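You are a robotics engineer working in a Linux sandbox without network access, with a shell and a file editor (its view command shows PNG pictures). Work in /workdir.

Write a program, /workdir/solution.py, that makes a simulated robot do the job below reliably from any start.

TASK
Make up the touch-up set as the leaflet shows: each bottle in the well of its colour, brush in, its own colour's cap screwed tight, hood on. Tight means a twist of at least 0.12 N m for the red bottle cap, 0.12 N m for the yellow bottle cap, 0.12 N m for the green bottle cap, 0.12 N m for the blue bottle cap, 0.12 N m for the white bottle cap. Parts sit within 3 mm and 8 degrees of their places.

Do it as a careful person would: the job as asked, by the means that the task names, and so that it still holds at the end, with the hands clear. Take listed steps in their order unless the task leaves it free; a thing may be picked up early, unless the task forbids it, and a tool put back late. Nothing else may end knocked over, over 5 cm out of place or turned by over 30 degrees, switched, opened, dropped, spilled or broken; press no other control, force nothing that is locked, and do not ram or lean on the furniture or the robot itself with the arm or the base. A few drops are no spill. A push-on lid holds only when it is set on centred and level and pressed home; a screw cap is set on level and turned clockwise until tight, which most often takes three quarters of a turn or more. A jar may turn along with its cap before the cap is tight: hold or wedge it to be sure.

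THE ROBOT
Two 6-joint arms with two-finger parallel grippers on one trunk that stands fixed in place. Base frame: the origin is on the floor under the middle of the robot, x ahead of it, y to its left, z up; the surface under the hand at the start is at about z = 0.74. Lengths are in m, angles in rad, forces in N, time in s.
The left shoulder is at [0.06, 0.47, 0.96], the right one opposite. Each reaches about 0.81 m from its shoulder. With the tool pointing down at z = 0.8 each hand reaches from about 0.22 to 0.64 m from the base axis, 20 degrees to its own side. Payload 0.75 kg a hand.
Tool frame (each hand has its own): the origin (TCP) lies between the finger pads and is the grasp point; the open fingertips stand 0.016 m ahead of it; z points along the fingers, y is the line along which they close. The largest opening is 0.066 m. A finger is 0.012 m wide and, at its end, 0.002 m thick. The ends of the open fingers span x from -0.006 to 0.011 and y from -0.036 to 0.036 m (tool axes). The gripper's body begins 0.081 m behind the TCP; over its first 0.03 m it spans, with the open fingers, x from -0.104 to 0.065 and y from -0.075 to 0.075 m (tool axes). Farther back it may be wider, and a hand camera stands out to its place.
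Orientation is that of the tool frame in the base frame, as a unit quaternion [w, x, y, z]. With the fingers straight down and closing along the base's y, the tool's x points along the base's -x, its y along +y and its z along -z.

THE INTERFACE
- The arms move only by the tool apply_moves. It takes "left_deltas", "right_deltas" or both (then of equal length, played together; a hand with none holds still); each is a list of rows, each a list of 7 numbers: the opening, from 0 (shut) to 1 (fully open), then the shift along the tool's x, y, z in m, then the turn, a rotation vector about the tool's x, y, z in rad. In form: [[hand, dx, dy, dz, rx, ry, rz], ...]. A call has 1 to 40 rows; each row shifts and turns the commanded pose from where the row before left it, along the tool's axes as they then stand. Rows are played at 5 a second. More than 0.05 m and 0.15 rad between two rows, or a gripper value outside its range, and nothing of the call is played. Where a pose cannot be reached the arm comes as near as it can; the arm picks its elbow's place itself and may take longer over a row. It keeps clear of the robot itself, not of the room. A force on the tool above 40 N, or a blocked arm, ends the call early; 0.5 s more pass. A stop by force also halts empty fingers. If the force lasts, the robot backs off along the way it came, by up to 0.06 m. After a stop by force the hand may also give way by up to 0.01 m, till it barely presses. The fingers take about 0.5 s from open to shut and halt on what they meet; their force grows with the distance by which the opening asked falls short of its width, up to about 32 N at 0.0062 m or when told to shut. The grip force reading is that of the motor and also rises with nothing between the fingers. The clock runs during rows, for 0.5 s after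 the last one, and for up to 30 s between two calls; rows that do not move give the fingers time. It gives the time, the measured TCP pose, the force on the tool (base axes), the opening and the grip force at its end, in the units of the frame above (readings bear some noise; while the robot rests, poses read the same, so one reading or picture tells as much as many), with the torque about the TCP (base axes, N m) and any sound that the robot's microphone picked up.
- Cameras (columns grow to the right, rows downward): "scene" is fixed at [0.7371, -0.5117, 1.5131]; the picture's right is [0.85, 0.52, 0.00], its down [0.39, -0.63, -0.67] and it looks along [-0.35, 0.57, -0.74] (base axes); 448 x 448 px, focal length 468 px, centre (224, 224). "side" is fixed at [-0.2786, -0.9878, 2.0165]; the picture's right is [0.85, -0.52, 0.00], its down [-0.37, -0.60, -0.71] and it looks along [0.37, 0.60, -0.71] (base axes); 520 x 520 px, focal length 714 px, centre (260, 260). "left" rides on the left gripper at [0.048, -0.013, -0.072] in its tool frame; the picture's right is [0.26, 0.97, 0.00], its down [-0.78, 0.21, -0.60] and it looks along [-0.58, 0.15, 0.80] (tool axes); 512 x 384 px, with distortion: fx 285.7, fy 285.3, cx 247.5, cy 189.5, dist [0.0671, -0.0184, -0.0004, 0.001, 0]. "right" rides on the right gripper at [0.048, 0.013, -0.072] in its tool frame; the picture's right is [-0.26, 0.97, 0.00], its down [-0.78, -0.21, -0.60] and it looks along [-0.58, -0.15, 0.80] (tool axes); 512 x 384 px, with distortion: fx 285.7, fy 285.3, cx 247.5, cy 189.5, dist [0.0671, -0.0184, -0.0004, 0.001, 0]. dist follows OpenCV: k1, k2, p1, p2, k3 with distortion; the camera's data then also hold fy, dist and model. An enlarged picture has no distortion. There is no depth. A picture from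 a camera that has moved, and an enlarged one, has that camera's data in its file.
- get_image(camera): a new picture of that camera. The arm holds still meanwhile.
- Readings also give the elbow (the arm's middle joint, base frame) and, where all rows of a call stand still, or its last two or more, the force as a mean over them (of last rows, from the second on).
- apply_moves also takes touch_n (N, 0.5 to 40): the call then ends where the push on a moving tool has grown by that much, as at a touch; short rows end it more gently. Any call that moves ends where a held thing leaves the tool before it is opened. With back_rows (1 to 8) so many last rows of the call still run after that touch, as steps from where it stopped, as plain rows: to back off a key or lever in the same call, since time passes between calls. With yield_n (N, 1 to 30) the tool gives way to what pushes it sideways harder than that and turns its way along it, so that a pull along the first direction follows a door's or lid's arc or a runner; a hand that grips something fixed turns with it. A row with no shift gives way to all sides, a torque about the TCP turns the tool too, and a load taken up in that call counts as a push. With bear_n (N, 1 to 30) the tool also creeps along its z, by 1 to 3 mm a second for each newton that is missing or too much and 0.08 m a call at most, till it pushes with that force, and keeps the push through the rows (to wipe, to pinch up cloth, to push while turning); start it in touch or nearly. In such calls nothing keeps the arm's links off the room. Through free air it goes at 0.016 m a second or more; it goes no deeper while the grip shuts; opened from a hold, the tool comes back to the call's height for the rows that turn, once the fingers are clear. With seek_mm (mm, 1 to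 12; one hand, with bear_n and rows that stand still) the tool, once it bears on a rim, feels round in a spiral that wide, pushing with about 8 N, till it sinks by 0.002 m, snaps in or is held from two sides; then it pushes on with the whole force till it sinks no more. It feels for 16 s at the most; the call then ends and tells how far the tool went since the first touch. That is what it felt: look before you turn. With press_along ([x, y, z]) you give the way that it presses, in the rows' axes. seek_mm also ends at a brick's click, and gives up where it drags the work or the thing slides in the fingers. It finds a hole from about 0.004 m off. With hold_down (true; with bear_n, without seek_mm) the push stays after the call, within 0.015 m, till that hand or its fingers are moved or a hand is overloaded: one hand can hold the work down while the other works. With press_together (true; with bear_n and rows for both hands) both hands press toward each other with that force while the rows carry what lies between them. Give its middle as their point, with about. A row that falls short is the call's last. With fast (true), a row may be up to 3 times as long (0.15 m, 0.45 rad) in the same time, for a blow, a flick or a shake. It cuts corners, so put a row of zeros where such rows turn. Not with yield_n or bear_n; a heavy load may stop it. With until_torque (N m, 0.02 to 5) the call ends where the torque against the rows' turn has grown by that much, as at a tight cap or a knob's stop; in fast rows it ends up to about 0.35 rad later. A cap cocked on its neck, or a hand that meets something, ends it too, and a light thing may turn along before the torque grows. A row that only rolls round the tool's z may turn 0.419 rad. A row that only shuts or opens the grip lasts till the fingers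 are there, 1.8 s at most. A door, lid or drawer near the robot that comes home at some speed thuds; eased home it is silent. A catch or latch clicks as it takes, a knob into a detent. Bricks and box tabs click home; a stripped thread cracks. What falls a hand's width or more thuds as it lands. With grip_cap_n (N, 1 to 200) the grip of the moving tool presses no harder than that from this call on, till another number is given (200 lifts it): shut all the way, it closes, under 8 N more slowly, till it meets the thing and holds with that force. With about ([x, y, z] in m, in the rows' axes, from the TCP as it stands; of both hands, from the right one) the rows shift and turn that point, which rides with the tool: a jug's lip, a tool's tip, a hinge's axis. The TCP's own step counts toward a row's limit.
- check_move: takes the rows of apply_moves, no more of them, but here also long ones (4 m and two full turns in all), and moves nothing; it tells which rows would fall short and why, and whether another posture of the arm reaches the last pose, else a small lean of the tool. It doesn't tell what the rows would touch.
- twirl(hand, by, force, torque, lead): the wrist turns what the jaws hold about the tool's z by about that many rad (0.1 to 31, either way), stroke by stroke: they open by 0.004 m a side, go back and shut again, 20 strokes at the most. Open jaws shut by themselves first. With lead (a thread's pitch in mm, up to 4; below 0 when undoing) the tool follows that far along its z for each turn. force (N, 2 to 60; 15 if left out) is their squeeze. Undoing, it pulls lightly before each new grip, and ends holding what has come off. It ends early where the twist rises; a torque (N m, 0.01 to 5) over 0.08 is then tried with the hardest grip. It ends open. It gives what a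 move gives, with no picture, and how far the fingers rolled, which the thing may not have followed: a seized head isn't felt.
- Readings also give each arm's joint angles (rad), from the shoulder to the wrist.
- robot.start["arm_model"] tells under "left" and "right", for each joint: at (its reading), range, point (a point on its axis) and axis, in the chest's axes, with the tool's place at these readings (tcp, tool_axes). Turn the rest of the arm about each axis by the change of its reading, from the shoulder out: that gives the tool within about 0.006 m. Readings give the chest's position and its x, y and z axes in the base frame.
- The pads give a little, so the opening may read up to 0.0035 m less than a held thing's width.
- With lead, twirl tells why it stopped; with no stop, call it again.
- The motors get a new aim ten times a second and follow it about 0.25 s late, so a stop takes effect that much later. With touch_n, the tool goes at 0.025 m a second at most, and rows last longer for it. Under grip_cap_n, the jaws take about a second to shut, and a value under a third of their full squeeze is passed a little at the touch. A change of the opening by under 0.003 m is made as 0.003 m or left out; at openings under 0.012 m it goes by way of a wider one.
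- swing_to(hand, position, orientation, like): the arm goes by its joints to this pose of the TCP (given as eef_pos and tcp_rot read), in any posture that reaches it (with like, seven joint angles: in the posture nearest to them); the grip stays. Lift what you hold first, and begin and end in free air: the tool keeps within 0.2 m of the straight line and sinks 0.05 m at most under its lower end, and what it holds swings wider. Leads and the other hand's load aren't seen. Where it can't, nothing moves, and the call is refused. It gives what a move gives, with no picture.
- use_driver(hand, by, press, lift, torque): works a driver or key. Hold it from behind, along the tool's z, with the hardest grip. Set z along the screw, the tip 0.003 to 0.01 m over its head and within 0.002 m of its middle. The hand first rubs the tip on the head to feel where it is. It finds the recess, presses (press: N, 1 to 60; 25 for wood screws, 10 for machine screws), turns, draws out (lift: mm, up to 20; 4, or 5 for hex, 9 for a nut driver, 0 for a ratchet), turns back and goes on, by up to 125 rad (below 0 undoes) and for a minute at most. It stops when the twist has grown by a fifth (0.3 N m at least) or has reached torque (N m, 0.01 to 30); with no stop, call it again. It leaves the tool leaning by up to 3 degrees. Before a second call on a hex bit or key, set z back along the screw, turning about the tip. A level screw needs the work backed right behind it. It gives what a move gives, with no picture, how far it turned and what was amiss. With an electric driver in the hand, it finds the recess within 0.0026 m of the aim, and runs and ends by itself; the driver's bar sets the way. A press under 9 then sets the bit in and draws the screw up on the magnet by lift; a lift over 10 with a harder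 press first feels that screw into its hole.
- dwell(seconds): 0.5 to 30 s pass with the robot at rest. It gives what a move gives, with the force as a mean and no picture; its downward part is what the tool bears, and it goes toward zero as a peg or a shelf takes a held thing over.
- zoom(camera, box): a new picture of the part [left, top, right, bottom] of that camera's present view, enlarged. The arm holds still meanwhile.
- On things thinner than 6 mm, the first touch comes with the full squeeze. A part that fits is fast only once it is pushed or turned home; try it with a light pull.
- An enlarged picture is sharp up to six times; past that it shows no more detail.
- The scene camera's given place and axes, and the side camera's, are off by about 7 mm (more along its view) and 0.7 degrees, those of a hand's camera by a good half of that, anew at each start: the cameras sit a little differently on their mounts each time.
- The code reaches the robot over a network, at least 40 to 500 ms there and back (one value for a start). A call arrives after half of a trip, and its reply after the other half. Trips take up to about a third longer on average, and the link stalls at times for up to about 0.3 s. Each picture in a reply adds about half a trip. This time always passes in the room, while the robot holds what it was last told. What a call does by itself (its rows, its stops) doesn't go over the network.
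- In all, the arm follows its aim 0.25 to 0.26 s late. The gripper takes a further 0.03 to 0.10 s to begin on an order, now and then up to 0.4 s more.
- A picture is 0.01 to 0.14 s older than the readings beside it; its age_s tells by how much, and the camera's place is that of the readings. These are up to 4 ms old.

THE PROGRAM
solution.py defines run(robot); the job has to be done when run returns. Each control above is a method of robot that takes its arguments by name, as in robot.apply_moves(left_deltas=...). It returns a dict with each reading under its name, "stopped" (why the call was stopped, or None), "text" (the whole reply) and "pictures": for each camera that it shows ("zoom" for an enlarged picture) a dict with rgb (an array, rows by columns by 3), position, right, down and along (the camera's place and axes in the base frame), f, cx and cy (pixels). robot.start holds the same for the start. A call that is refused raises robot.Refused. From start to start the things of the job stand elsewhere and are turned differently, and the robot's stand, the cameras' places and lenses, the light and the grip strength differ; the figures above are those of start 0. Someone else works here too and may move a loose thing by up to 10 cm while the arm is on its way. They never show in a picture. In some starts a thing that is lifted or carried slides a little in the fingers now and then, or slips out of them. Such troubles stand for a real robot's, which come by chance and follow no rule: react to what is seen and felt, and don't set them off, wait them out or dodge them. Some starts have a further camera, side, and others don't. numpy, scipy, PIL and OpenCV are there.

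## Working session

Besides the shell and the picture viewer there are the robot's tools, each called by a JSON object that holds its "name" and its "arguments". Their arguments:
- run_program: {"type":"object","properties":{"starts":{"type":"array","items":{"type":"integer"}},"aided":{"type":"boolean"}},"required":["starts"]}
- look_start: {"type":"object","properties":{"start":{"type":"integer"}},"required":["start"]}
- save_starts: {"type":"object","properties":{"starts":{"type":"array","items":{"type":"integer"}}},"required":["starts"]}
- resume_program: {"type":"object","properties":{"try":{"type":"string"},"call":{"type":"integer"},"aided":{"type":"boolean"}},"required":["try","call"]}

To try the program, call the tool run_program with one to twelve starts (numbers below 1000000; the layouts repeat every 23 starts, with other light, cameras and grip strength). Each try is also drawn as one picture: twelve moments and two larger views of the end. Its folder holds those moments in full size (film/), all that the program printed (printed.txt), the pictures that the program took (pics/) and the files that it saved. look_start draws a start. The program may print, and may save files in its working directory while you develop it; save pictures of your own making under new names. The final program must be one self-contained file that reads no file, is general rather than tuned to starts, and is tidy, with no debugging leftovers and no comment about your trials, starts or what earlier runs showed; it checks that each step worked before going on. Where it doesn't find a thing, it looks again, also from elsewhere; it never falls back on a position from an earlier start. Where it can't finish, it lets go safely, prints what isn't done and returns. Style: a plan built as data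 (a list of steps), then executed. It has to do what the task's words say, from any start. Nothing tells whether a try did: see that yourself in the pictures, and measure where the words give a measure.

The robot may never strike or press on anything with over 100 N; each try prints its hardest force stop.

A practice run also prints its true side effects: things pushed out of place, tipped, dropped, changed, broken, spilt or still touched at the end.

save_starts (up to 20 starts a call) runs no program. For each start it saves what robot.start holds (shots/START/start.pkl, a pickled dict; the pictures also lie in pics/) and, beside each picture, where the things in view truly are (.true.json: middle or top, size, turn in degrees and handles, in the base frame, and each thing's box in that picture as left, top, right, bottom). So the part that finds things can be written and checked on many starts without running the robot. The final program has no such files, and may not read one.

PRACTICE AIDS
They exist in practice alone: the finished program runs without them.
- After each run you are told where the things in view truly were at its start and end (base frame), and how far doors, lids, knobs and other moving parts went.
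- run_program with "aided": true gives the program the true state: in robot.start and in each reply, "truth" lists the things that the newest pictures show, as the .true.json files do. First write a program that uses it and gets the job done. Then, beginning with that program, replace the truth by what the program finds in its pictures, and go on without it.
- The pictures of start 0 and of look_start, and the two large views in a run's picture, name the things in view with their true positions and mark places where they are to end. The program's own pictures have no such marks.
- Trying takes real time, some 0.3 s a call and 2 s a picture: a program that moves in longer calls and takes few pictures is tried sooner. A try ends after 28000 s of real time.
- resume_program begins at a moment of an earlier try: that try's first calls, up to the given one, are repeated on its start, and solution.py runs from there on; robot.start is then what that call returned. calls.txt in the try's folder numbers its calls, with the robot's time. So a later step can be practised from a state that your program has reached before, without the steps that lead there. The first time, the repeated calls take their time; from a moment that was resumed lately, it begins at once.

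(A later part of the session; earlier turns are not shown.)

{"name": "run_program", "arguments": {"starts": [276,278,279,284,285,287,290,291,292,293,295,296], "aided": true}}

```text
start 276: the program ran to its end; ended at 2913 s after 1487 calls; force stops 0; side effects: none; picture: runs/038_start276/film.png
truly, at the start (base frame, m): red touch-up bottle middle [0.308, 0.19, 0.78], turned 20.0 degrees; brush insert middle [0.365, -0.026, 0.76], turned 1.0 degrees; yellow touch-up bottle middle [0.501, 0.388, 0.78], turned -88.0 degrees; brush insert middle [0.38, 0.222, 0.76], turned 52.0 degrees; green touch-up bottle middle [0.529, 0.274, 0.78], turned 52.0 degrees; brush insert middle [0.305, -0.103, 0.76], turned -63.0 degrees; blue touch-up bottle middle [0.41, 0.274, 0.78], turned -131.0 degrees; brush insert middle [0.352, -0.06, 0.76], turned -4.0 degrees; white touch-up bottle middle [0.405, 0.167, 0.78], turned 46.0 degrees; brush insert middle [0.514, -0.288, 0.76], turned -89.0 degrees; clear hood middle [0.57, 0.03, 0.801], turned -90.0 degrees; red bottle cap middle [0.492, -0.2, 0.765], turned -3.0 degrees; yellow bottle cap middle [0.33, 0.065, 0.765], turned -80.0 degrees; green bottle cap middle [0.385, -0.354, 0.753], turned -12.0 degrees; blue bottle cap middle [0.557, -0.258, 0.765], turned 135.0 degrees; white bottle cap middle [0.343, -0.275, 0.765], turned 76.0 degrees
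truly, at the end (base frame, m): red touch-up bottle middle [0.483, 0.128, 0.792], turned -90.0 degrees; brush insert middle [0.484, 0.127, 0.806], turned -13.0 degrees; yellow touch-up bottle middle [0.484, 0.078, 0.792], turned -90.0 degrees; brush insert middle [0.483, 0.079, 0.806], turned 58.0 degrees; green touch-up bottle middle [0.484, 0.029, 0.792], turned -90.0 degrees; brush insert middle [0.404, -0.099, 0.768], turned 80.0 degrees; blue touch-up bottle middle [0.484, -0.022, 0.792], turned -90.0 degrees; brush insert middle [0.485, -0.022, 0.806], turned 70.0 degrees; white touch-up bottle middle [0.418, -0.098, 0.771], turned -91.0 degrees; brush insert middle [0.483, 0.029, 0.806], turned 90.0 degrees; clear hood middle [0.572, 0.016, 0.805], turned -96.0 degrees; red bottle cap middle [0.483, 0.128, 0.824], turned -20.0 degrees; yellow bottle cap middle [0.484, 0.078, 0.824], turned -176.0 degrees; green bottle cap middle [0.484, 0.029, 0.824], turned 111.0 degrees; blue bottle cap middle [0.484, -0.022, 0.824], turned 86.0 degrees; white bottle cap middle [0.386, -0.097, 0.766], turned -103.0 degrees
white bottle into its well: the right arm stopped on its way: stopped in row 4 (right hand): the held thing left the tool; the commanded pose is now the measured one
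a brush into the red bottle: missed the brush
a brush into the red bottle: no grip gets the brush to its place
a brush into the red bottle: no grip gets the brush to its place
a brush into the red bottle: no grip gets the brush to its place
hood on: the left arm stopped on its way: stopped in row 1 (left hand): the held thing left the tool; the commanded pose is now the measured one
hood on: the hood would not go on
hood on: the hood would not go on
hood on: the hood would not go on
hood on: the hood would not go on
Not done: hood on

start 278: the program ran to its end; ended at 1229 s after 634 calls; force stops 0; side effects: none; picture: runs/038_start278/film.png
truly, at the start (base frame, m): red touch-up bottle middle [0.434, 0.253, 0.78], turned 26.0 degrees; brush insert middle [0.552, 0.481, 0.748], turned 168.0 degrees; yellow touch-up bottle middle [0.561, 0.335, 0.78], turned -118.0 degrees; brush insert middle [0.451, -0.127, 0.76], turned 164.0 degrees; green touch-up bottle middle [0.381, 0.086, 0.78], turned -115.0 degrees; brush insert middle [0.42, -0.141, 0.76], turned -2.0 degrees; blue touch-up bottle middle [0.591, 0.234, 0.78], turned 167.0 degrees; brush insert middle [0.359, 0.306, 0.76], turned 34.0 degrees; white touch-up bottle middle [0.642, 0.291, 0.78], turned -50.0 degrees; brush insert middle [0.367, 0.039, 0.76], turned -161.0 degrees; clear hood middle [0.619, 0.019, 0.801], turned 91.0 degrees; red bottle cap middle [0.51, -0.35, 0.753], turned -1.0 degrees; yellow bottle cap middle [0.356, -0.205, 0.765], turned -95.0 degrees; green bottle cap middle [0.365, -0.25, 0.765], turned 125.0 degrees; blue bottle cap middle [0.58, -0.288, 0.765], turned -22.0 degrees; white bottle cap middle [0.446, -0.25, 0.765], turned -41.0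 degrees
truly, at the end (base frame, m): red touch-up bottle middle [0.535, 0.131, 0.792], turned -88.0 degrees; yellow touch-up bottle middle [0.535, 0.081, 0.792], turned -90.0 degrees; brush insert middle [0.535, 0.131, 0.806], turned 91.0 degrees; green touch-up bottle middle [0.535, 0.031, 0.792], turned -90.0 degrees; brush insert middle [0.536, -0.019, 0.806], turned 93.0 degrees; blue touch-up bottle middle [0.534, -0.019, 0.792], turned -90.0 degrees; brush insert middle [0.536, 0.081, 0.806], turned 59.0 degrees; white touch-up bottle middle [0.534, -0.07, 0.792], turned -90.0 degrees; brush insert middle [0.534, -0.07, 0.806], turned 34.0 degrees; clear hood middle [0.536, 0.031, 0.813], turned 90.0 degrees; red bottle cap middle [0.535, 0.131, 0.824], turned -11.0 degrees; yellow bottle cap middle [0.535, 0.081, 0.824], turned 140.0 degrees; green bottle cap middle [0.535, 0.032, 0.824], turned -78.0 degrees; blue bottle cap middle [0.534, -0.019, 0.824], turned -51.0 degrees; white bottle cap middle [0.534, -0.07, 0.824], turned -58.0 degrees
All done.

start 279: the program ran to its end; ended at 1426 s after 651 calls; force stops 0; side effects: none; picture: runs/038_start279/film.png
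truly, at the start (base frame, m): red touch-up bottle middle [0.336, 0.391, 0.78], turned 9.0 degrees; brush insert middle [0.58, 0.388, 0.76], turned 38.0 degrees; yellow touch-up bottle middle [0.511, 0.391, 0.78], turned -14.0 degrees; brush insert middle [0.324, 0.047, 0.76], turned 86.0 degrees; green touch-up bottle middle [0.417, 0.455, 0.78], turned 168.0 degrees; brush insert middle [0.523, -0.157, 0.76], turned 40.0 degrees; blue touch-up bottle middle [0.33, 0.319, 0.78], turned 131.0 degrees; brush insert middle [0.33, -0.197, 0.76], turned -155.0 degrees; white touch-up bottle middle [0.494, 0.477, 0.78], turned -16.0 degrees; brush insert middle [0.53, 0.34, 0.76], turned -100.0 degrees; clear hood middle [0.57, 0.13, 0.801], turned -90.0 degrees; red bottle cap middle [0.418, -0.011, 0.765], turned 168.0 degrees; yellow bottle cap middle [0.554, -0.213, 0.765], turned 101.0 degrees; green bottle cap middle [0.287, -0.055, 0.765], turned 37.0 degrees; blue bottle cap middle [0.389, -0.218, 0.765], turned 110.0 degrees; white bottle cap middle [0.32, -0.145, 0.765], turned 152.0 degrees
truly, at the end (base frame, m): red touch-up bottle middle [0.486, 0.229, 0.792], turned -89.0 degrees; brush insert middle [0.485, 0.029, 0.806], turned 102.0 degrees; yellow touch-up bottle middle [0.486, 0.179, 0.792], turned -90.0 degrees; brush insert middle [0.487, 0.23, 0.806], turned 43.0 degrees; green touch-up bottle middle [0.486, 0.129, 0.792], turned -90.0 degrees; brush insert middle [0.485, 0.13, 0.806], turned 42.0 degrees; blue touch-up bottle middle [0.485, 0.079, 0.792], turned -90.0 degrees; brush insert middle [0.484, 0.078, 0.806], turned 52.0 degrees; white touch-up bottle middle [0.485, 0.029, 0.792], turned -90.0 degrees; brush insert middle [0.487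, 0.179, 0.806], turned -100.0 degrees; clear hood middle [0.486, 0.128, 0.813], turned -90.0 degrees; red bottle cap middle [0.486, 0.229, 0.824], turned 95.0 degrees; yellow bottle cap middle [0.486, 0.179, 0.824], turned 82.0 degrees; green bottle cap middle [0.486, 0.129, 0.824], turned -13.0 degrees; blue bottle cap middle [0.485, 0.079, 0.824], turned -100.0 degrees; white bottle cap middle [0.485, 0.029, 0.824], turned -123.0 degrees
a brush into the blue bottle: the brush is not where it was
All done.

start 284: the program ran to its end; ended at 1534 s after 714 calls; force stops 0; side effects: none; picture: runs/038_start284/film.png
truly, at the start (base frame, m): red touch-up bottle middle [0.297, 0.302, 0.78], turned 160.0 degrees; brush insert middle [0.341, 0.096, 0.76], turned 25.0 degrees; yellow touch-up bottle middle [0.54, 0.305, 0.78], turned 170.0 degrees; brush insert middle [0.359, 0.25, 0.76], turned -177.0 degrees; green touch-up bottle middle [0.578, 0.198, 0.78], turned 163.0 degrees; brush insert middle [0.357, -0.236, 0.76], turned 27.0 degrees; blue touch-up bottle middle [0.333, 0.015, 0.78], turned 72.0 degrees; brush insert middle [0.342, -0.167, 0.76], turned 130.0 degrees; white touch-up bottle middle [0.496, 0.453, 0.755], turned -101.0 degrees; brush insert middle [0.394, -0.227, 0.76], turned -66.0 degrees; clear hood middle [0.57, 0.03, 0.801], turned -90.0 degrees; red bottle cap middle [0.579, -0.138, 0.765], turned 49.0 degrees; yellow bottle cap middle [0.448, -0.315, 0.765], turned 157.0 degrees; green bottle cap middle [0.57, -0.273, 0.765], turned 32.0 degrees; blue bottle cap middle [0.33, -0.063, 0.765], turned 160.0 degrees; white bottle cap middle [0.511, -0.307, 0.765], turned 59.0 degrees
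truly, at the end (base frame, m): red touch-up bottle middle [0.486, 0.129, 0.792], turned -89.0 degrees; brush insert middle [0.486, 0.128, 0.806], turned 29.0 degrees; yellow touch-up bottle middle [0.485, 0.079, 0.792], turned -89.0 degrees; brush insert middle [0.484, 0.029, 0.806], turned 91.0 degrees; green touch-up bottle middle [0.485, 0.029, 0.792], turned -90.0 degrees; brush insert middle [0.484, -0.022, 0.806], turned 175.0 degrees; blue touch-up bottle middle [0.485, -0.021, 0.792], turned -89.0 degrees; brush insert middle [0.486, 0.079, 0.806], turned 96.0 degrees; white touch-up bottle middle [0.485, -0.071, 0.792], turned -90.0 degrees; brush insert middle [0.484, -0.072, 0.806], turned -165.0 degrees; clear hood middle [0.486, 0.029, 0.813], turned -90.0 degrees; red bottle cap middle [0.486, 0.129, 0.824], turned -20.0 degrees; yellow bottle cap middle [0.485, 0.079, 0.824], turned -39.0 degrees; green bottle cap middle [0.485, 0.029, 0.824], turned -130.0 degrees; blue bottle cap middle [0.485, -0.021, 0.824], turned 120.0 degrees; white bottle cap middle [0.485, -0.071, 0.824], turned 21.0 degrees
hood on: the hood is not in its place
All done.

start 285: the program ran to its end; ended at 1608 s after 689 calls; force stops 0; side effects: none; picture: runs/038_start285/film.png
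truly, at the start (base frame, m): red touch-up bottle middle [0.519, 0.298, 0.78], turned -37.0 degrees; brush insert middle [0.326, -0.037, 0.76], turned -68.0 degrees; yellow touch-up bottle middle [0.323, 0.447, 0.755], turned -74.0 degrees; brush insert middle [0.542, -0.171, 0.76], turned 9.0 degrees; green touch-up bottle middle [0.296, 0.313, 0.78], turned -175.0 degrees; brush insert middle [0.573, 0.198, 0.76], turned -111.0 degrees; blue touch-up bottle middle [0.33, 0.083, 0.78], turned -116.0 degrees; brush insert middle [0.31, 0.266, 0.76], turned 19.0 degrees; white touch-up bottle middle [0.438, 0.209, 0.78], turned 76.0 degrees; brush insert middle [0.337, 0.173, 0.76], turned -44.0 degrees; clear hood middle [0.57, 0.03, 0.801], turned -90.0 degrees; red bottle cap middle [0.341, -0.206, 0.765], turned 109.0 degrees; yellow bottle cap middle [0.552, -0.257, 0.765], turned 55.0 degrees; green bottle cap middle [0.428, -0.23, 0.765], turned -34.0 degrees; blue bottle cap middle [0.527, -0.211, 0.765], turned -166.0 degrees; white bottle cap middle [0.417, -0.119, 0.765], turned 112.0 degrees
truly, at the end (base frame, m): red touch-up bottle middle [0.487, 0.13, 0.792], turned -89.0 degrees; brush insert middle [0.486, -0.019, 0.806], turned 90.0 degrees; yellow touch-up bottle middle [0.486, 0.079, 0.792], turned -90.0 degrees; brush insert middle [0.486, 0.13, 0.806], turned 114.0 degrees; green touch-up bottle middle [0.486, 0.03, 0.792], turned -91.0 degrees; brush insert middle [0.484, -0.07, 0.806], turned 157.0 degrees; blue touch-up bottle middle [0.485, -0.02, 0.792], turned -91.0 degrees; brush insert middle [0.486, 0.078, 0.806], turned 57.0 degrees; white touch-up bottle middle [0.484, -0.07, 0.792], turned -90.0 degrees; brush insert middle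 [0.486, 0.029, 0.806], turned 1.0 degrees; clear hood middle [0.485, 0.029, 0.813], turned -91.0 degrees; red bottle cap middle [0.487, 0.13, 0.824], turned 91.0 degrees; yellow bottle cap middle [0.486, 0.079, 0.824], turned -41.0 degrees; green bottle cap middle [0.486, 0.03, 0.824], turned 116.0 degrees; blue bottle cap middle [0.485, -0.02, 0.824], turned 141.0 degrees; white bottle cap middle [0.484, -0.07, 0.824], turned 31.0 degrees
hood on: the hood is not in its place
All done.

start 287: the program ran to its end; ended at 2708 s after 1192 calls; force stops 0; side effects: none; picture: runs/038_start287/film.png
truly, at the start (base frame, m): red touch-up bottle middle [0.519, 0.224, 0.78], turned -41.0 degrees; brush insert middle [0.323, 0.414, 0.767], turned -165.0 degrees; yellow touch-up bottle middle [0.465, 0.22, 0.78], turned 10.0 degrees; brush insert middle [0.523, 0.331, 0.76], turned -155.0 degrees; green touch-up bottle middle [0.541, 0.378, 0.78], turned -128.0 degrees; brush insert middle [0.427, 0.361, 0.76], turned -95.0 degrees; blue touch-up bottle middle [0.417, 0.008, 0.78], turned -100.0 degrees; brush insert middle [0.318, -0.199, 0.76], turned -73.0 degrees; white touch-up bottle middle [0.467, 0.265, 0.78], turned -91.0 degrees; brush insert middle [0.308, 0.254, 0.76], turned 24.0 degrees; clear hood middle [0.57, 0.03, 0.801], turned -90.0 degrees; red bottle cap middle [0.533, -0.313, 0.765], turned 72.0 degrees; yellow bottle cap middle [0.56, -0.138, 0.765], turned -50.0 degrees; green bottle cap middle [0.579, -0.227, 0.765], turned -62.0 degrees; blue bottle cap middle [0.415, -0.315, 0.765], turned -76.0 degrees; white bottle cap middle [0.351, 0.033, 0.765], turned -141.0 degrees
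truly, at the end (base frame, m): red touch-up bottle middle [0.484, 0.13, 0.792], turned -90.0 degrees; brush insert middle [0.485, 0.129, 0.806], turned -91.0 degrees; yellow touch-up bottle middle [0.484, 0.079, 0.792], turned -90.0 degrees; brush insert middle [0.484, 0.029, 0.806], turned -43.0 degrees; green touch-up bottle middle [0.484, 0.029, 0.792], turned -90.0 degrees; brush insert middle [0.484, 0.078, 0.806], turned 136.0 degrees; blue touch-up bottle middle [0.484, -0.02, 0.792], turned -90.0 degrees; brush insert middle [0.484, -0.071, 0.806], turned 91.0 degrees; white touch-up bottle middle [0.484, -0.071, 0.792], turned -90.0 degrees; brush insert middle [0.484, -0.02, 0.806], turned 125.0 degrees; clear hood middle [0.485, 0.03, 0.813], turned -90.0 degrees; red bottle cap middle [0.484, 0.13, 0.824], turned 104.0 degrees; yellow bottle cap middle [0.484, 0.079, 0.824], turned -134.0 degrees; green bottle cap middle [0.484, 0.029, 0.824], turned -47.0 degrees; blue bottle cap middle [0.484, -0.02, 0.824], turned 168.0 degrees; white bottle cap middle [0.484, -0.071, 0.824], turned -93.0 degrees
green bottle into its well: the green bottle is not where it was
white bottle into its well: the left arm stopped on its way: stopped in row 6 (left hand): the held thing left the tool; the commanded pose is now the measured one
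hood on: the left arm stopped on its way: stopped in row 6 (left hand): the held thing left the tool; the commanded pose is now the measured one
hood on: the hood would not go on
hood on: the hood would not go on
hood on: the hood would not go on
All done.

start 290: the program ran to its end; ended at 1414 s after 699 calls; force stops 0; side effects: none; picture: runs/038_start290/film.png
truly, at the start (base frame, m): red touch-up bottle middle [0.361, 0.207, 0.78], turned 153.0 degrees; brush insert middle [0.424, -0.107, 0.76], turned 47.0 degrees; yellow touch-up bottle middle [0.567, 0.246, 0.78], turned 45.0 degrees; brush insert middle [0.354, -0.25, 0.76], turned -164.0 degrees; green touch-up bottle middle [0.317, 0.294, 0.78], turned -157.0 degrees; brush insert middle [0.345, -0.184, 0.76], turned 142.0 degrees; blue touch-up bottle middle [0.482, 0.255, 0.78], turned -104.0 degrees; brush insert middle [0.306, -0.23, 0.76], turned 157.0 degrees; white touch-up bottle middle [0.352, 0.123, 0.78], turned 78.0 degrees; brush insert middle [0.408, 0.172, 0.76], turned -107.0 degrees; clear hood middle [0.57, 0.03, 0.801], turned -90.0 degrees; red bottle cap middle [0.494, -0.314, 0.765], turned 96.0 degrees; yellow bottle cap middle [0.416, -0.359, 0.753], turned 178.0 degrees; green bottle cap middle [0.349, -0.129, 0.765], turned -52.0 degrees; blue bottle cap middle [0.3, -0.009, 0.765], turned 105.0 degrees; white bottle cap middle [0.311, 0.045, 0.765], turned -81.0 degrees
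truly, at the end (base frame, m): red touch-up bottle middle [0.485, 0.131, 0.792], turned -89.0 degrees; brush insert middle [0.485, 0.08, 0.806], turned 149.0 degrees; yellow touch-up bottle middle [0.485, 0.081, 0.792], turned -90.0 degrees; brush insert middle [0.485, -0.019, 0.806], turned 172.0 degrees; green touch-up bottle middle [0.485, 0.031, 0.792], turned -90.0 degrees; brush insert middle [0.483, -0.069, 0.806], turned 145.0 degrees; blue touch-up bottle middle [0.485, -0.019, 0.792], turned -91.0 degrees; brush insert middle [0.487, 0.131, 0.806], turned 69.0 degrees; white touch-up bottle middle [0.484, -0.069, 0.792], turned -89.0 degrees; brush insert middle [0.486, 0.03, 0.806], turned 117.0 degrees; clear hood middle [0.486, 0.03, 0.813], turned -90.0 degrees; red bottle cap middle [0.485, 0.131, 0.824], turned 84.0 degrees; yellow bottle cap middle [0.485, 0.081, 0.824], turned -154.0 degrees; green bottle cap middle [0.485, 0.031, 0.824], turned 41.0 degrees; blue bottle cap middle [0.485, -0.019, 0.824], turned 49.0 degrees; white bottle cap middle [0.484, -0.069, 0.824], turned -173.0 degrees
blue bottle into its well: the blue bottle is not where it was
All done.

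start 291: the program ran to its end; ended at 1872 s after 930 calls; force stops 0; side effects: none; picture: runs/038_start291/film.png
truly, at the start (base frame, m): red touch-up bottle middle [0.38, 0.388, 0.78], turned -65.0 degrees; brush insert middle [0.35, 0.284, 0.76], turned 88.0 degrees; yellow touch-up bottle middle [0.403, 0.336, 0.78], turned -83.0 degrees; brush insert middle [0.637, 0.288, 0.76], turned 161.0 degrees; green touch-up bottle middle [0.603, 0.346, 0.78], turned -96.0 degrees; brush insert middle [0.467, -0.034, 0.76], turned -152.0 degrees; blue touch-up bottle middle [0.611, 0.465, 0.78], turned 135.0 degrees; brush insert middle [0.525, -0.044, 0.76], turned 40.0 degrees; white touch-up bottle middle [0.47, 0.263, 0.78], turned -1.0 degrees; brush insert middle [0.356, -0.193, 0.76], turned -81.0 degrees; clear hood middle [0.545, -0.204, 0.801], turned 179.0 degrees; red bottle cap middle [0.538, -0.12, 0.765], turned -179.0 degrees; yellow bottle cap middle [0.59, -0.136, 0.765], turned 150.0 degrees; green bottle cap middle [0.45, -0.103, 0.765], turned 141.0 degrees; blue bottle cap middle [0.575, -0.077, 0.765], turned 145.0 degrees; white bottle cap middle [0.351, -0.152, 0.765], turned -112.0 degrees
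truly, at the end (base frame, m): red touch-up bottle middle [0.536, 0.229, 0.792], turned -89.0 degrees; brush insert middle [0.535, 0.179, 0.806], turned 66.0 degrees; yellow touch-up bottle middle [0.536, 0.179, 0.792], turned -89.0 degrees; brush insert middle [0.536, 0.128, 0.806], turned 58.0 degrees; green touch-up bottle middle [0.536, 0.128, 0.792], turned -89.0 degrees; brush insert middle [0.538, 0.228, 0.806], turned 57.0 degrees; blue touch-up bottle middle [0.536, 0.079, 0.792], turned -88.0 degrees; brush insert middle [0.535, 0.03, 0.806], turned 74.0 degrees; white touch-up bottle middle [0.536, 0.029, 0.792], turned -89.0 degrees; brush insert middle [0.535, 0.079, 0.806], turned 163.0 degrees; clear hood middle [0.536, 0.128, 0.813], turned 90.0 degrees; red bottle cap middle [0.536, 0.229, 0.824], turned -154.0 degrees; yellow bottle cap middle [0.536, 0.179, 0.824], turned 119.0 degrees; green bottle cap middle [0.536, 0.128, 0.824], turned 27.0 degrees; blue bottle cap middle [0.536, 0.079, 0.824], turned 150.0 degrees; white bottle cap middle [0.536, 0.029, 0.824], turned 2.0 degrees
red bottle into its well: the left arm stopped on its way: stopped in row 5 (left hand): the held thing left the tool; the commanded pose is now the measured one
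hood on: out of reach
hood on: the hood is not where it was
hood on: missed the hood
All done.

start 292: the program ran to its end; ended at 1453 s after 711 calls; force stops 0; side effects: none; picture: runs/038_start292/film.png
truly, at the start (base frame, m): red touch-up bottle middle [0.501, 0.376, 0.78], turned 119.0 degrees; brush insert middle [0.436, -0.182, 0.76], turned 18.0 degrees; yellow touch-up bottle middle [0.376, 0.323, 0.78], turned -70.0 degrees; brush insert middle [0.309, 0.323, 0.76], turned -58.0 degrees; green touch-up bottle middle [0.476, 0.272, 0.78], turned 77.0 degrees; brush insert middle [0.363, -0.083, 0.76], turned 32.0 degrees; blue touch-up bottle middle [0.348, 0.115, 0.78], turned -90.0 degrees; brush insert middle [0.43, -0.295, 0.76], turned 167.0 degrees; white touch-up bottle middle [0.303, 0.175, 0.78], turned 141.0 degrees; brush insert middle [0.568, -0.126, 0.76], turned -102.0 degrees; clear hood middle [0.57, 0.03, 0.801], turned -90.0 degrees; red bottle cap middle [0.467, -0.239, 0.765], turned 40.0 degrees; yellow bottle cap middle [0.553, -0.282, 0.765], turned 79.0 degrees; green bottle cap middle [0.33, 0.02, 0.765], turned 1.0 degrees; blue bottle cap middle [0.339, -0.283, 0.765], turned 112.0 degrees; white bottle cap middle [0.322, -0.171, 0.765], turned -162.0 degrees
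truly, at the end (base frame, m): red touch-up bottle middle [0.486, 0.13, 0.792], turned -89.0 degrees; brush insert middle [0.486, 0.08, 0.806], turned 51.0 degrees; yellow touch-up bottle middle [0.485, 0.081, 0.792], turned -91.0 degrees; brush insert middle [0.486, 0.031, 0.806], turned 21.0 degrees; green touch-up bottle middle [0.486, 0.03, 0.792], turned -91.0 degrees; brush insert middle [0.485, -0.019, 0.806], turned 66.0 degrees; blue touch-up bottle middle [0.485, -0.02, 0.792], turned -90.0 degrees; brush insert middle [0.484, -0.069, 0.806], turned 138.0 degrees; white touch-up bottle middle [0.485, -0.069, 0.792], turned -90.0 degrees; brush insert middle [0.487, 0.13, 0.806], turned -167.0 degrees; clear hood middle [0.486, 0.03, 0.813], turned -90.0 degrees; red bottle cap middle [0.486, 0.13, 0.824], turned 38.0 degrees; yellow bottle cap middle [0.485, 0.081, 0.824], turned -23.0 degrees; green bottle cap middle [0.486, 0.03, 0.824], turned -74.0 degrees; blue bottle cap middle [0.485, -0.02, 0.824], turned 5.0 degrees; white bottle cap middle [0.485, -0.069, 0.824], turned 123.0 degrees
yellow bottle into its well: the yellow bottle is not where it was
All done.

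start 293: the program ran to its end; ended at 1344 s after 616 calls; force stops 0; side effects: none; picture: runs/038_start293/film.png
truly, at the start (base frame, m): red touch-up bottle middle [0.334, 0.033, 0.78], turned 26.0 degrees; brush insert middle [0.352, 0.156, 0.76], turned 14.0 degrees; yellow touch-up bottle middle [0.439, 0.443, 0.755], turned 169.0 degrees; brush insert middle [0.43, -0.145, 0.76], turned 113.0 degrees; green touch-up bottle middle [0.466, 0.34, 0.78], turned 169.0 degrees; brush insert middle [0.515, 0.297, 0.76], turned 11.0 degrees; blue touch-up bottle middle [0.537, 0.238, 0.78], turned 37.0 degrees; brush insert middle [0.345, -0.012, 0.76], turned -113.0 degrees; white touch-up bottle middle [0.402, 0.162, 0.78], turned -108.0 degrees; brush insert middle [0.287, 0.24, 0.755], turned -63.0 degrees; clear hood middle [0.57, 0.03, 0.801], turned -90.0 degrees; red bottle cap middle [0.334, -0.142, 0.765], turned 45.0 degrees; yellow bottle cap middle [0.297, -0.059, 0.765], turned 41.0 degrees; green bottle cap middle [0.367, -0.298, 0.765], turned 175.0 degrees; blue bottle cap middle [0.403, -0.233, 0.765], turned 21.0 degrees; white bottle cap middle [0.528, -0.215, 0.765], turned -172.0 degrees
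truly, at the end (base frame, m): red touch-up bottle middle [0.484, 0.131, 0.792], turned -88.0 degrees; brush insert middle [0.484, 0.13, 0.806], turned 58.0 degrees; yellow touch-up bottle middle [0.484, 0.081, 0.792], turned -88.0 degrees; green touch-up bottle middle [0.484, 0.031, 0.792], turned -89.0 degrees; brush insert middle [0.484, -0.02, 0.806], turned 62.0 degrees; blue touch-up bottle middle [0.484, -0.019, 0.792], turned -89.0 degrees; brush insert middle [0.484, 0.029, 0.806], turned 88.0 degrees; white touch-up bottle middle [0.484, -0.069, 0.792], turned -90.0 degrees; brush insert middle [0.483, -0.069, 0.806], turned 72.0 degrees; clear hood middle [0.485, 0.031, 0.813], turned -90.0 degrees; red bottle cap middle [0.484, 0.131, 0.824], turned 103.0 degrees; yellow bottle cap middle [0.484, 0.081, 0.824], turned -7.0 degrees; green bottle cap middle [0.484, 0.031, 0.824], turned -78.0 degrees; blue bottle cap middle [0.484, -0.019, 0.824], turned 13.0 degrees; white bottle cap middle [0.484, -0.069, 0.824], turned 94.0 degrees
All done.

start 295: the program ran to its end; ended at 1483 s after 621 calls; force stops 0; side effects: none; picture: runs/038_start295/film.png
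truly, at the start (base frame, m): red touch-up bottle middle [0.536, 0.231, 0.78], turned -73.0 degrees; brush insert middle [0.471, 0.251, 0.76], turned 162.0 degrees; yellow touch-up bottle middle [0.519, 0.442, 0.755], turned 89.0 degrees; brush insert middle [0.355, -0.013, 0.76], turned 89.0 degrees; green touch-up bottle middle [0.318, 0.192, 0.78], turned 13.0 degrees; brush insert middle [0.342, 0.137, 0.76], turned -107.0 degrees; blue touch-up bottle middle [0.393, 0.369, 0.78], turned 141.0 degrees; brush insert middle [0.369, -0.133, 0.76], turned 44.0 degrees; white touch-up bottle middle [0.447, 0.375, 0.78], turned -147.0 degrees; brush insert middle [0.431, -0.027, 0.76], turned -159.0 degrees; clear hood middle [0.555, 0.057, 0.801], turned 90.0 degrees; red bottle cap middle [0.559, -0.228, 0.765], turned -147.0 degrees; yellow bottle cap middle [0.551, -0.18, 0.765], turned 142.0 degrees; green bottle cap middle [0.324, -0.089, 0.765], turned 49.0 degrees; blue bottle cap middle [0.352, -0.313, 0.765], turned -108.0 degrees; white bottle cap middle [0.336, -0.255, 0.765], turned -141.0 degrees
truly, at the end (base frame, m): red touch-up bottle middle [0.486, 0.13, 0.792], turned -89.0 degrees; brush insert middle [0.485, -0.021, 0.806], turned 79.0 degrees; yellow touch-up bottle middle [0.486, 0.079, 0.792], turned -91.0 degrees; brush insert middle [0.484, -0.071, 0.806], turned 72.0 degrees; green touch-up bottle middle [0.485, 0.03, 0.792], turned -90.0 degrees; brush insert middle [0.486, 0.079, 0.806], turned 80.0 degrees; blue touch-up bottle middle [0.485, -0.02, 0.792], turned -91.0 degrees; brush insert middle [0.486, 0.028, 0.806], turned 89.0 degrees; white touch-up bottle middle [0.484, -0.071, 0.792], turned -91.0 degrees; brush insert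 middle [0.487, 0.13, 0.806], turned 103.0 degrees; clear hood middle [0.485, 0.029, 0.813], turned 90.0 degrees; red bottle cap middle [0.486, 0.13, 0.824], turned -157.0 degrees; yellow bottle cap middle [0.486, 0.079, 0.824], turned 51.0 degrees; green bottle cap middle [0.485, 0.03, 0.824], turned 11.0 degrees; blue bottle cap middle [0.485, -0.02, 0.824], turned 142.0 degrees; white bottle cap middle [0.484, -0.071, 0.824], turned 110.0 degrees
All done.

start 296: the program ran to its end; ended at 1481 s after 687 calls; force stops 0; side effects: none; picture: runs/038_start296/film.png
truly, at the start (base frame, m): red touch-up bottle middle [0.566, 0.341, 0.78], turned 147.0 degrees; brush insert middle [0.318, 0.265, 0.76], turned -21.0 degrees; yellow touch-up bottle middle [0.563, 0.207, 0.78], turned 63.0 degrees; brush insert middle [0.311, 0.352, 0.76], turned -32.0 degrees; green touch-up bottle middle [0.362, 0.241, 0.78], turned 57.0 degrees; brush insert middle [0.453, -0.154, 0.76], turned -113.0 degrees; blue touch-up bottle middle [0.363, 0.353, 0.78], turned -15.0 degrees; brush insert middle [0.461, -0.253, 0.76], turned 89.0 degrees; white touch-up bottle middle [0.451, 0.228, 0.78], turned -10.0 degrees; brush insert middle [0.512, 0.237, 0.76], turned 39.0 degrees; clear hood middle [0.57, 0.03, 0.801], turned -90.0 degrees; red bottle cap middle [0.305, -0.202, 0.765], turned -116.0 degrees; yellow bottle cap middle [0.334, -0.258, 0.765], turned -124.0 degrees; green bottle cap middle [0.429, -0.075, 0.765], turned -15.0 degrees; blue bottle cap middle [0.327, -0.002, 0.765], turned -56.0 degrees; white bottle cap middle [0.525, -0.2, 0.765], turned -145.0 degrees
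truly, at the end (base frame, m): red touch-up bottle middle [0.485, 0.13, 0.792], turned -90.0 degrees; brush insert middle [0.484, -0.02, 0.806], turned 58.0 degrees; yellow touch-up bottle middle [0.485, 0.08, 0.792], turned -91.0 degrees; brush insert middle [0.486, 0.03, 0.806], turned -7.0 degrees; green touch-up bottle middle [0.485, 0.03, 0.792], turned -91.0 degrees; brush insert middle [0.484, 0.079, 0.806], turned 53.0 degrees; blue touch-up bottle middle [0.484, -0.02, 0.792], turned -89.0 degrees; brush insert middle [0.485, -0.069, 0.806], turned 163.0 degrees; white touch-up bottle middle [0.484, -0.07, 0.792], turned -90.0 degrees; brush insert middle [0.486, 0.13, 0.806], turned 42.0 degrees; clear hood middle [0.484, 0.029, 0.813], turned -90.0 degrees; red bottle cap middle [0.485, 0.13, 0.824], turned -169.0 degrees; yellow bottle cap middle [0.485, 0.08, 0.824], turned 26.0 degrees; green bottle cap middle [0.485, 0.03, 0.824], turned -25.0 degrees; blue bottle cap middle [0.484, -0.02, 0.824], turned -120.0 degrees; white bottle cap middle [0.484, -0.07, 0.824], turned 131.0 degrees
white bottle into its well: the left arm stopped: stopped in row 4 (left hand): the held thing left the tool; the commanded pose is now the measured one
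All done.
```

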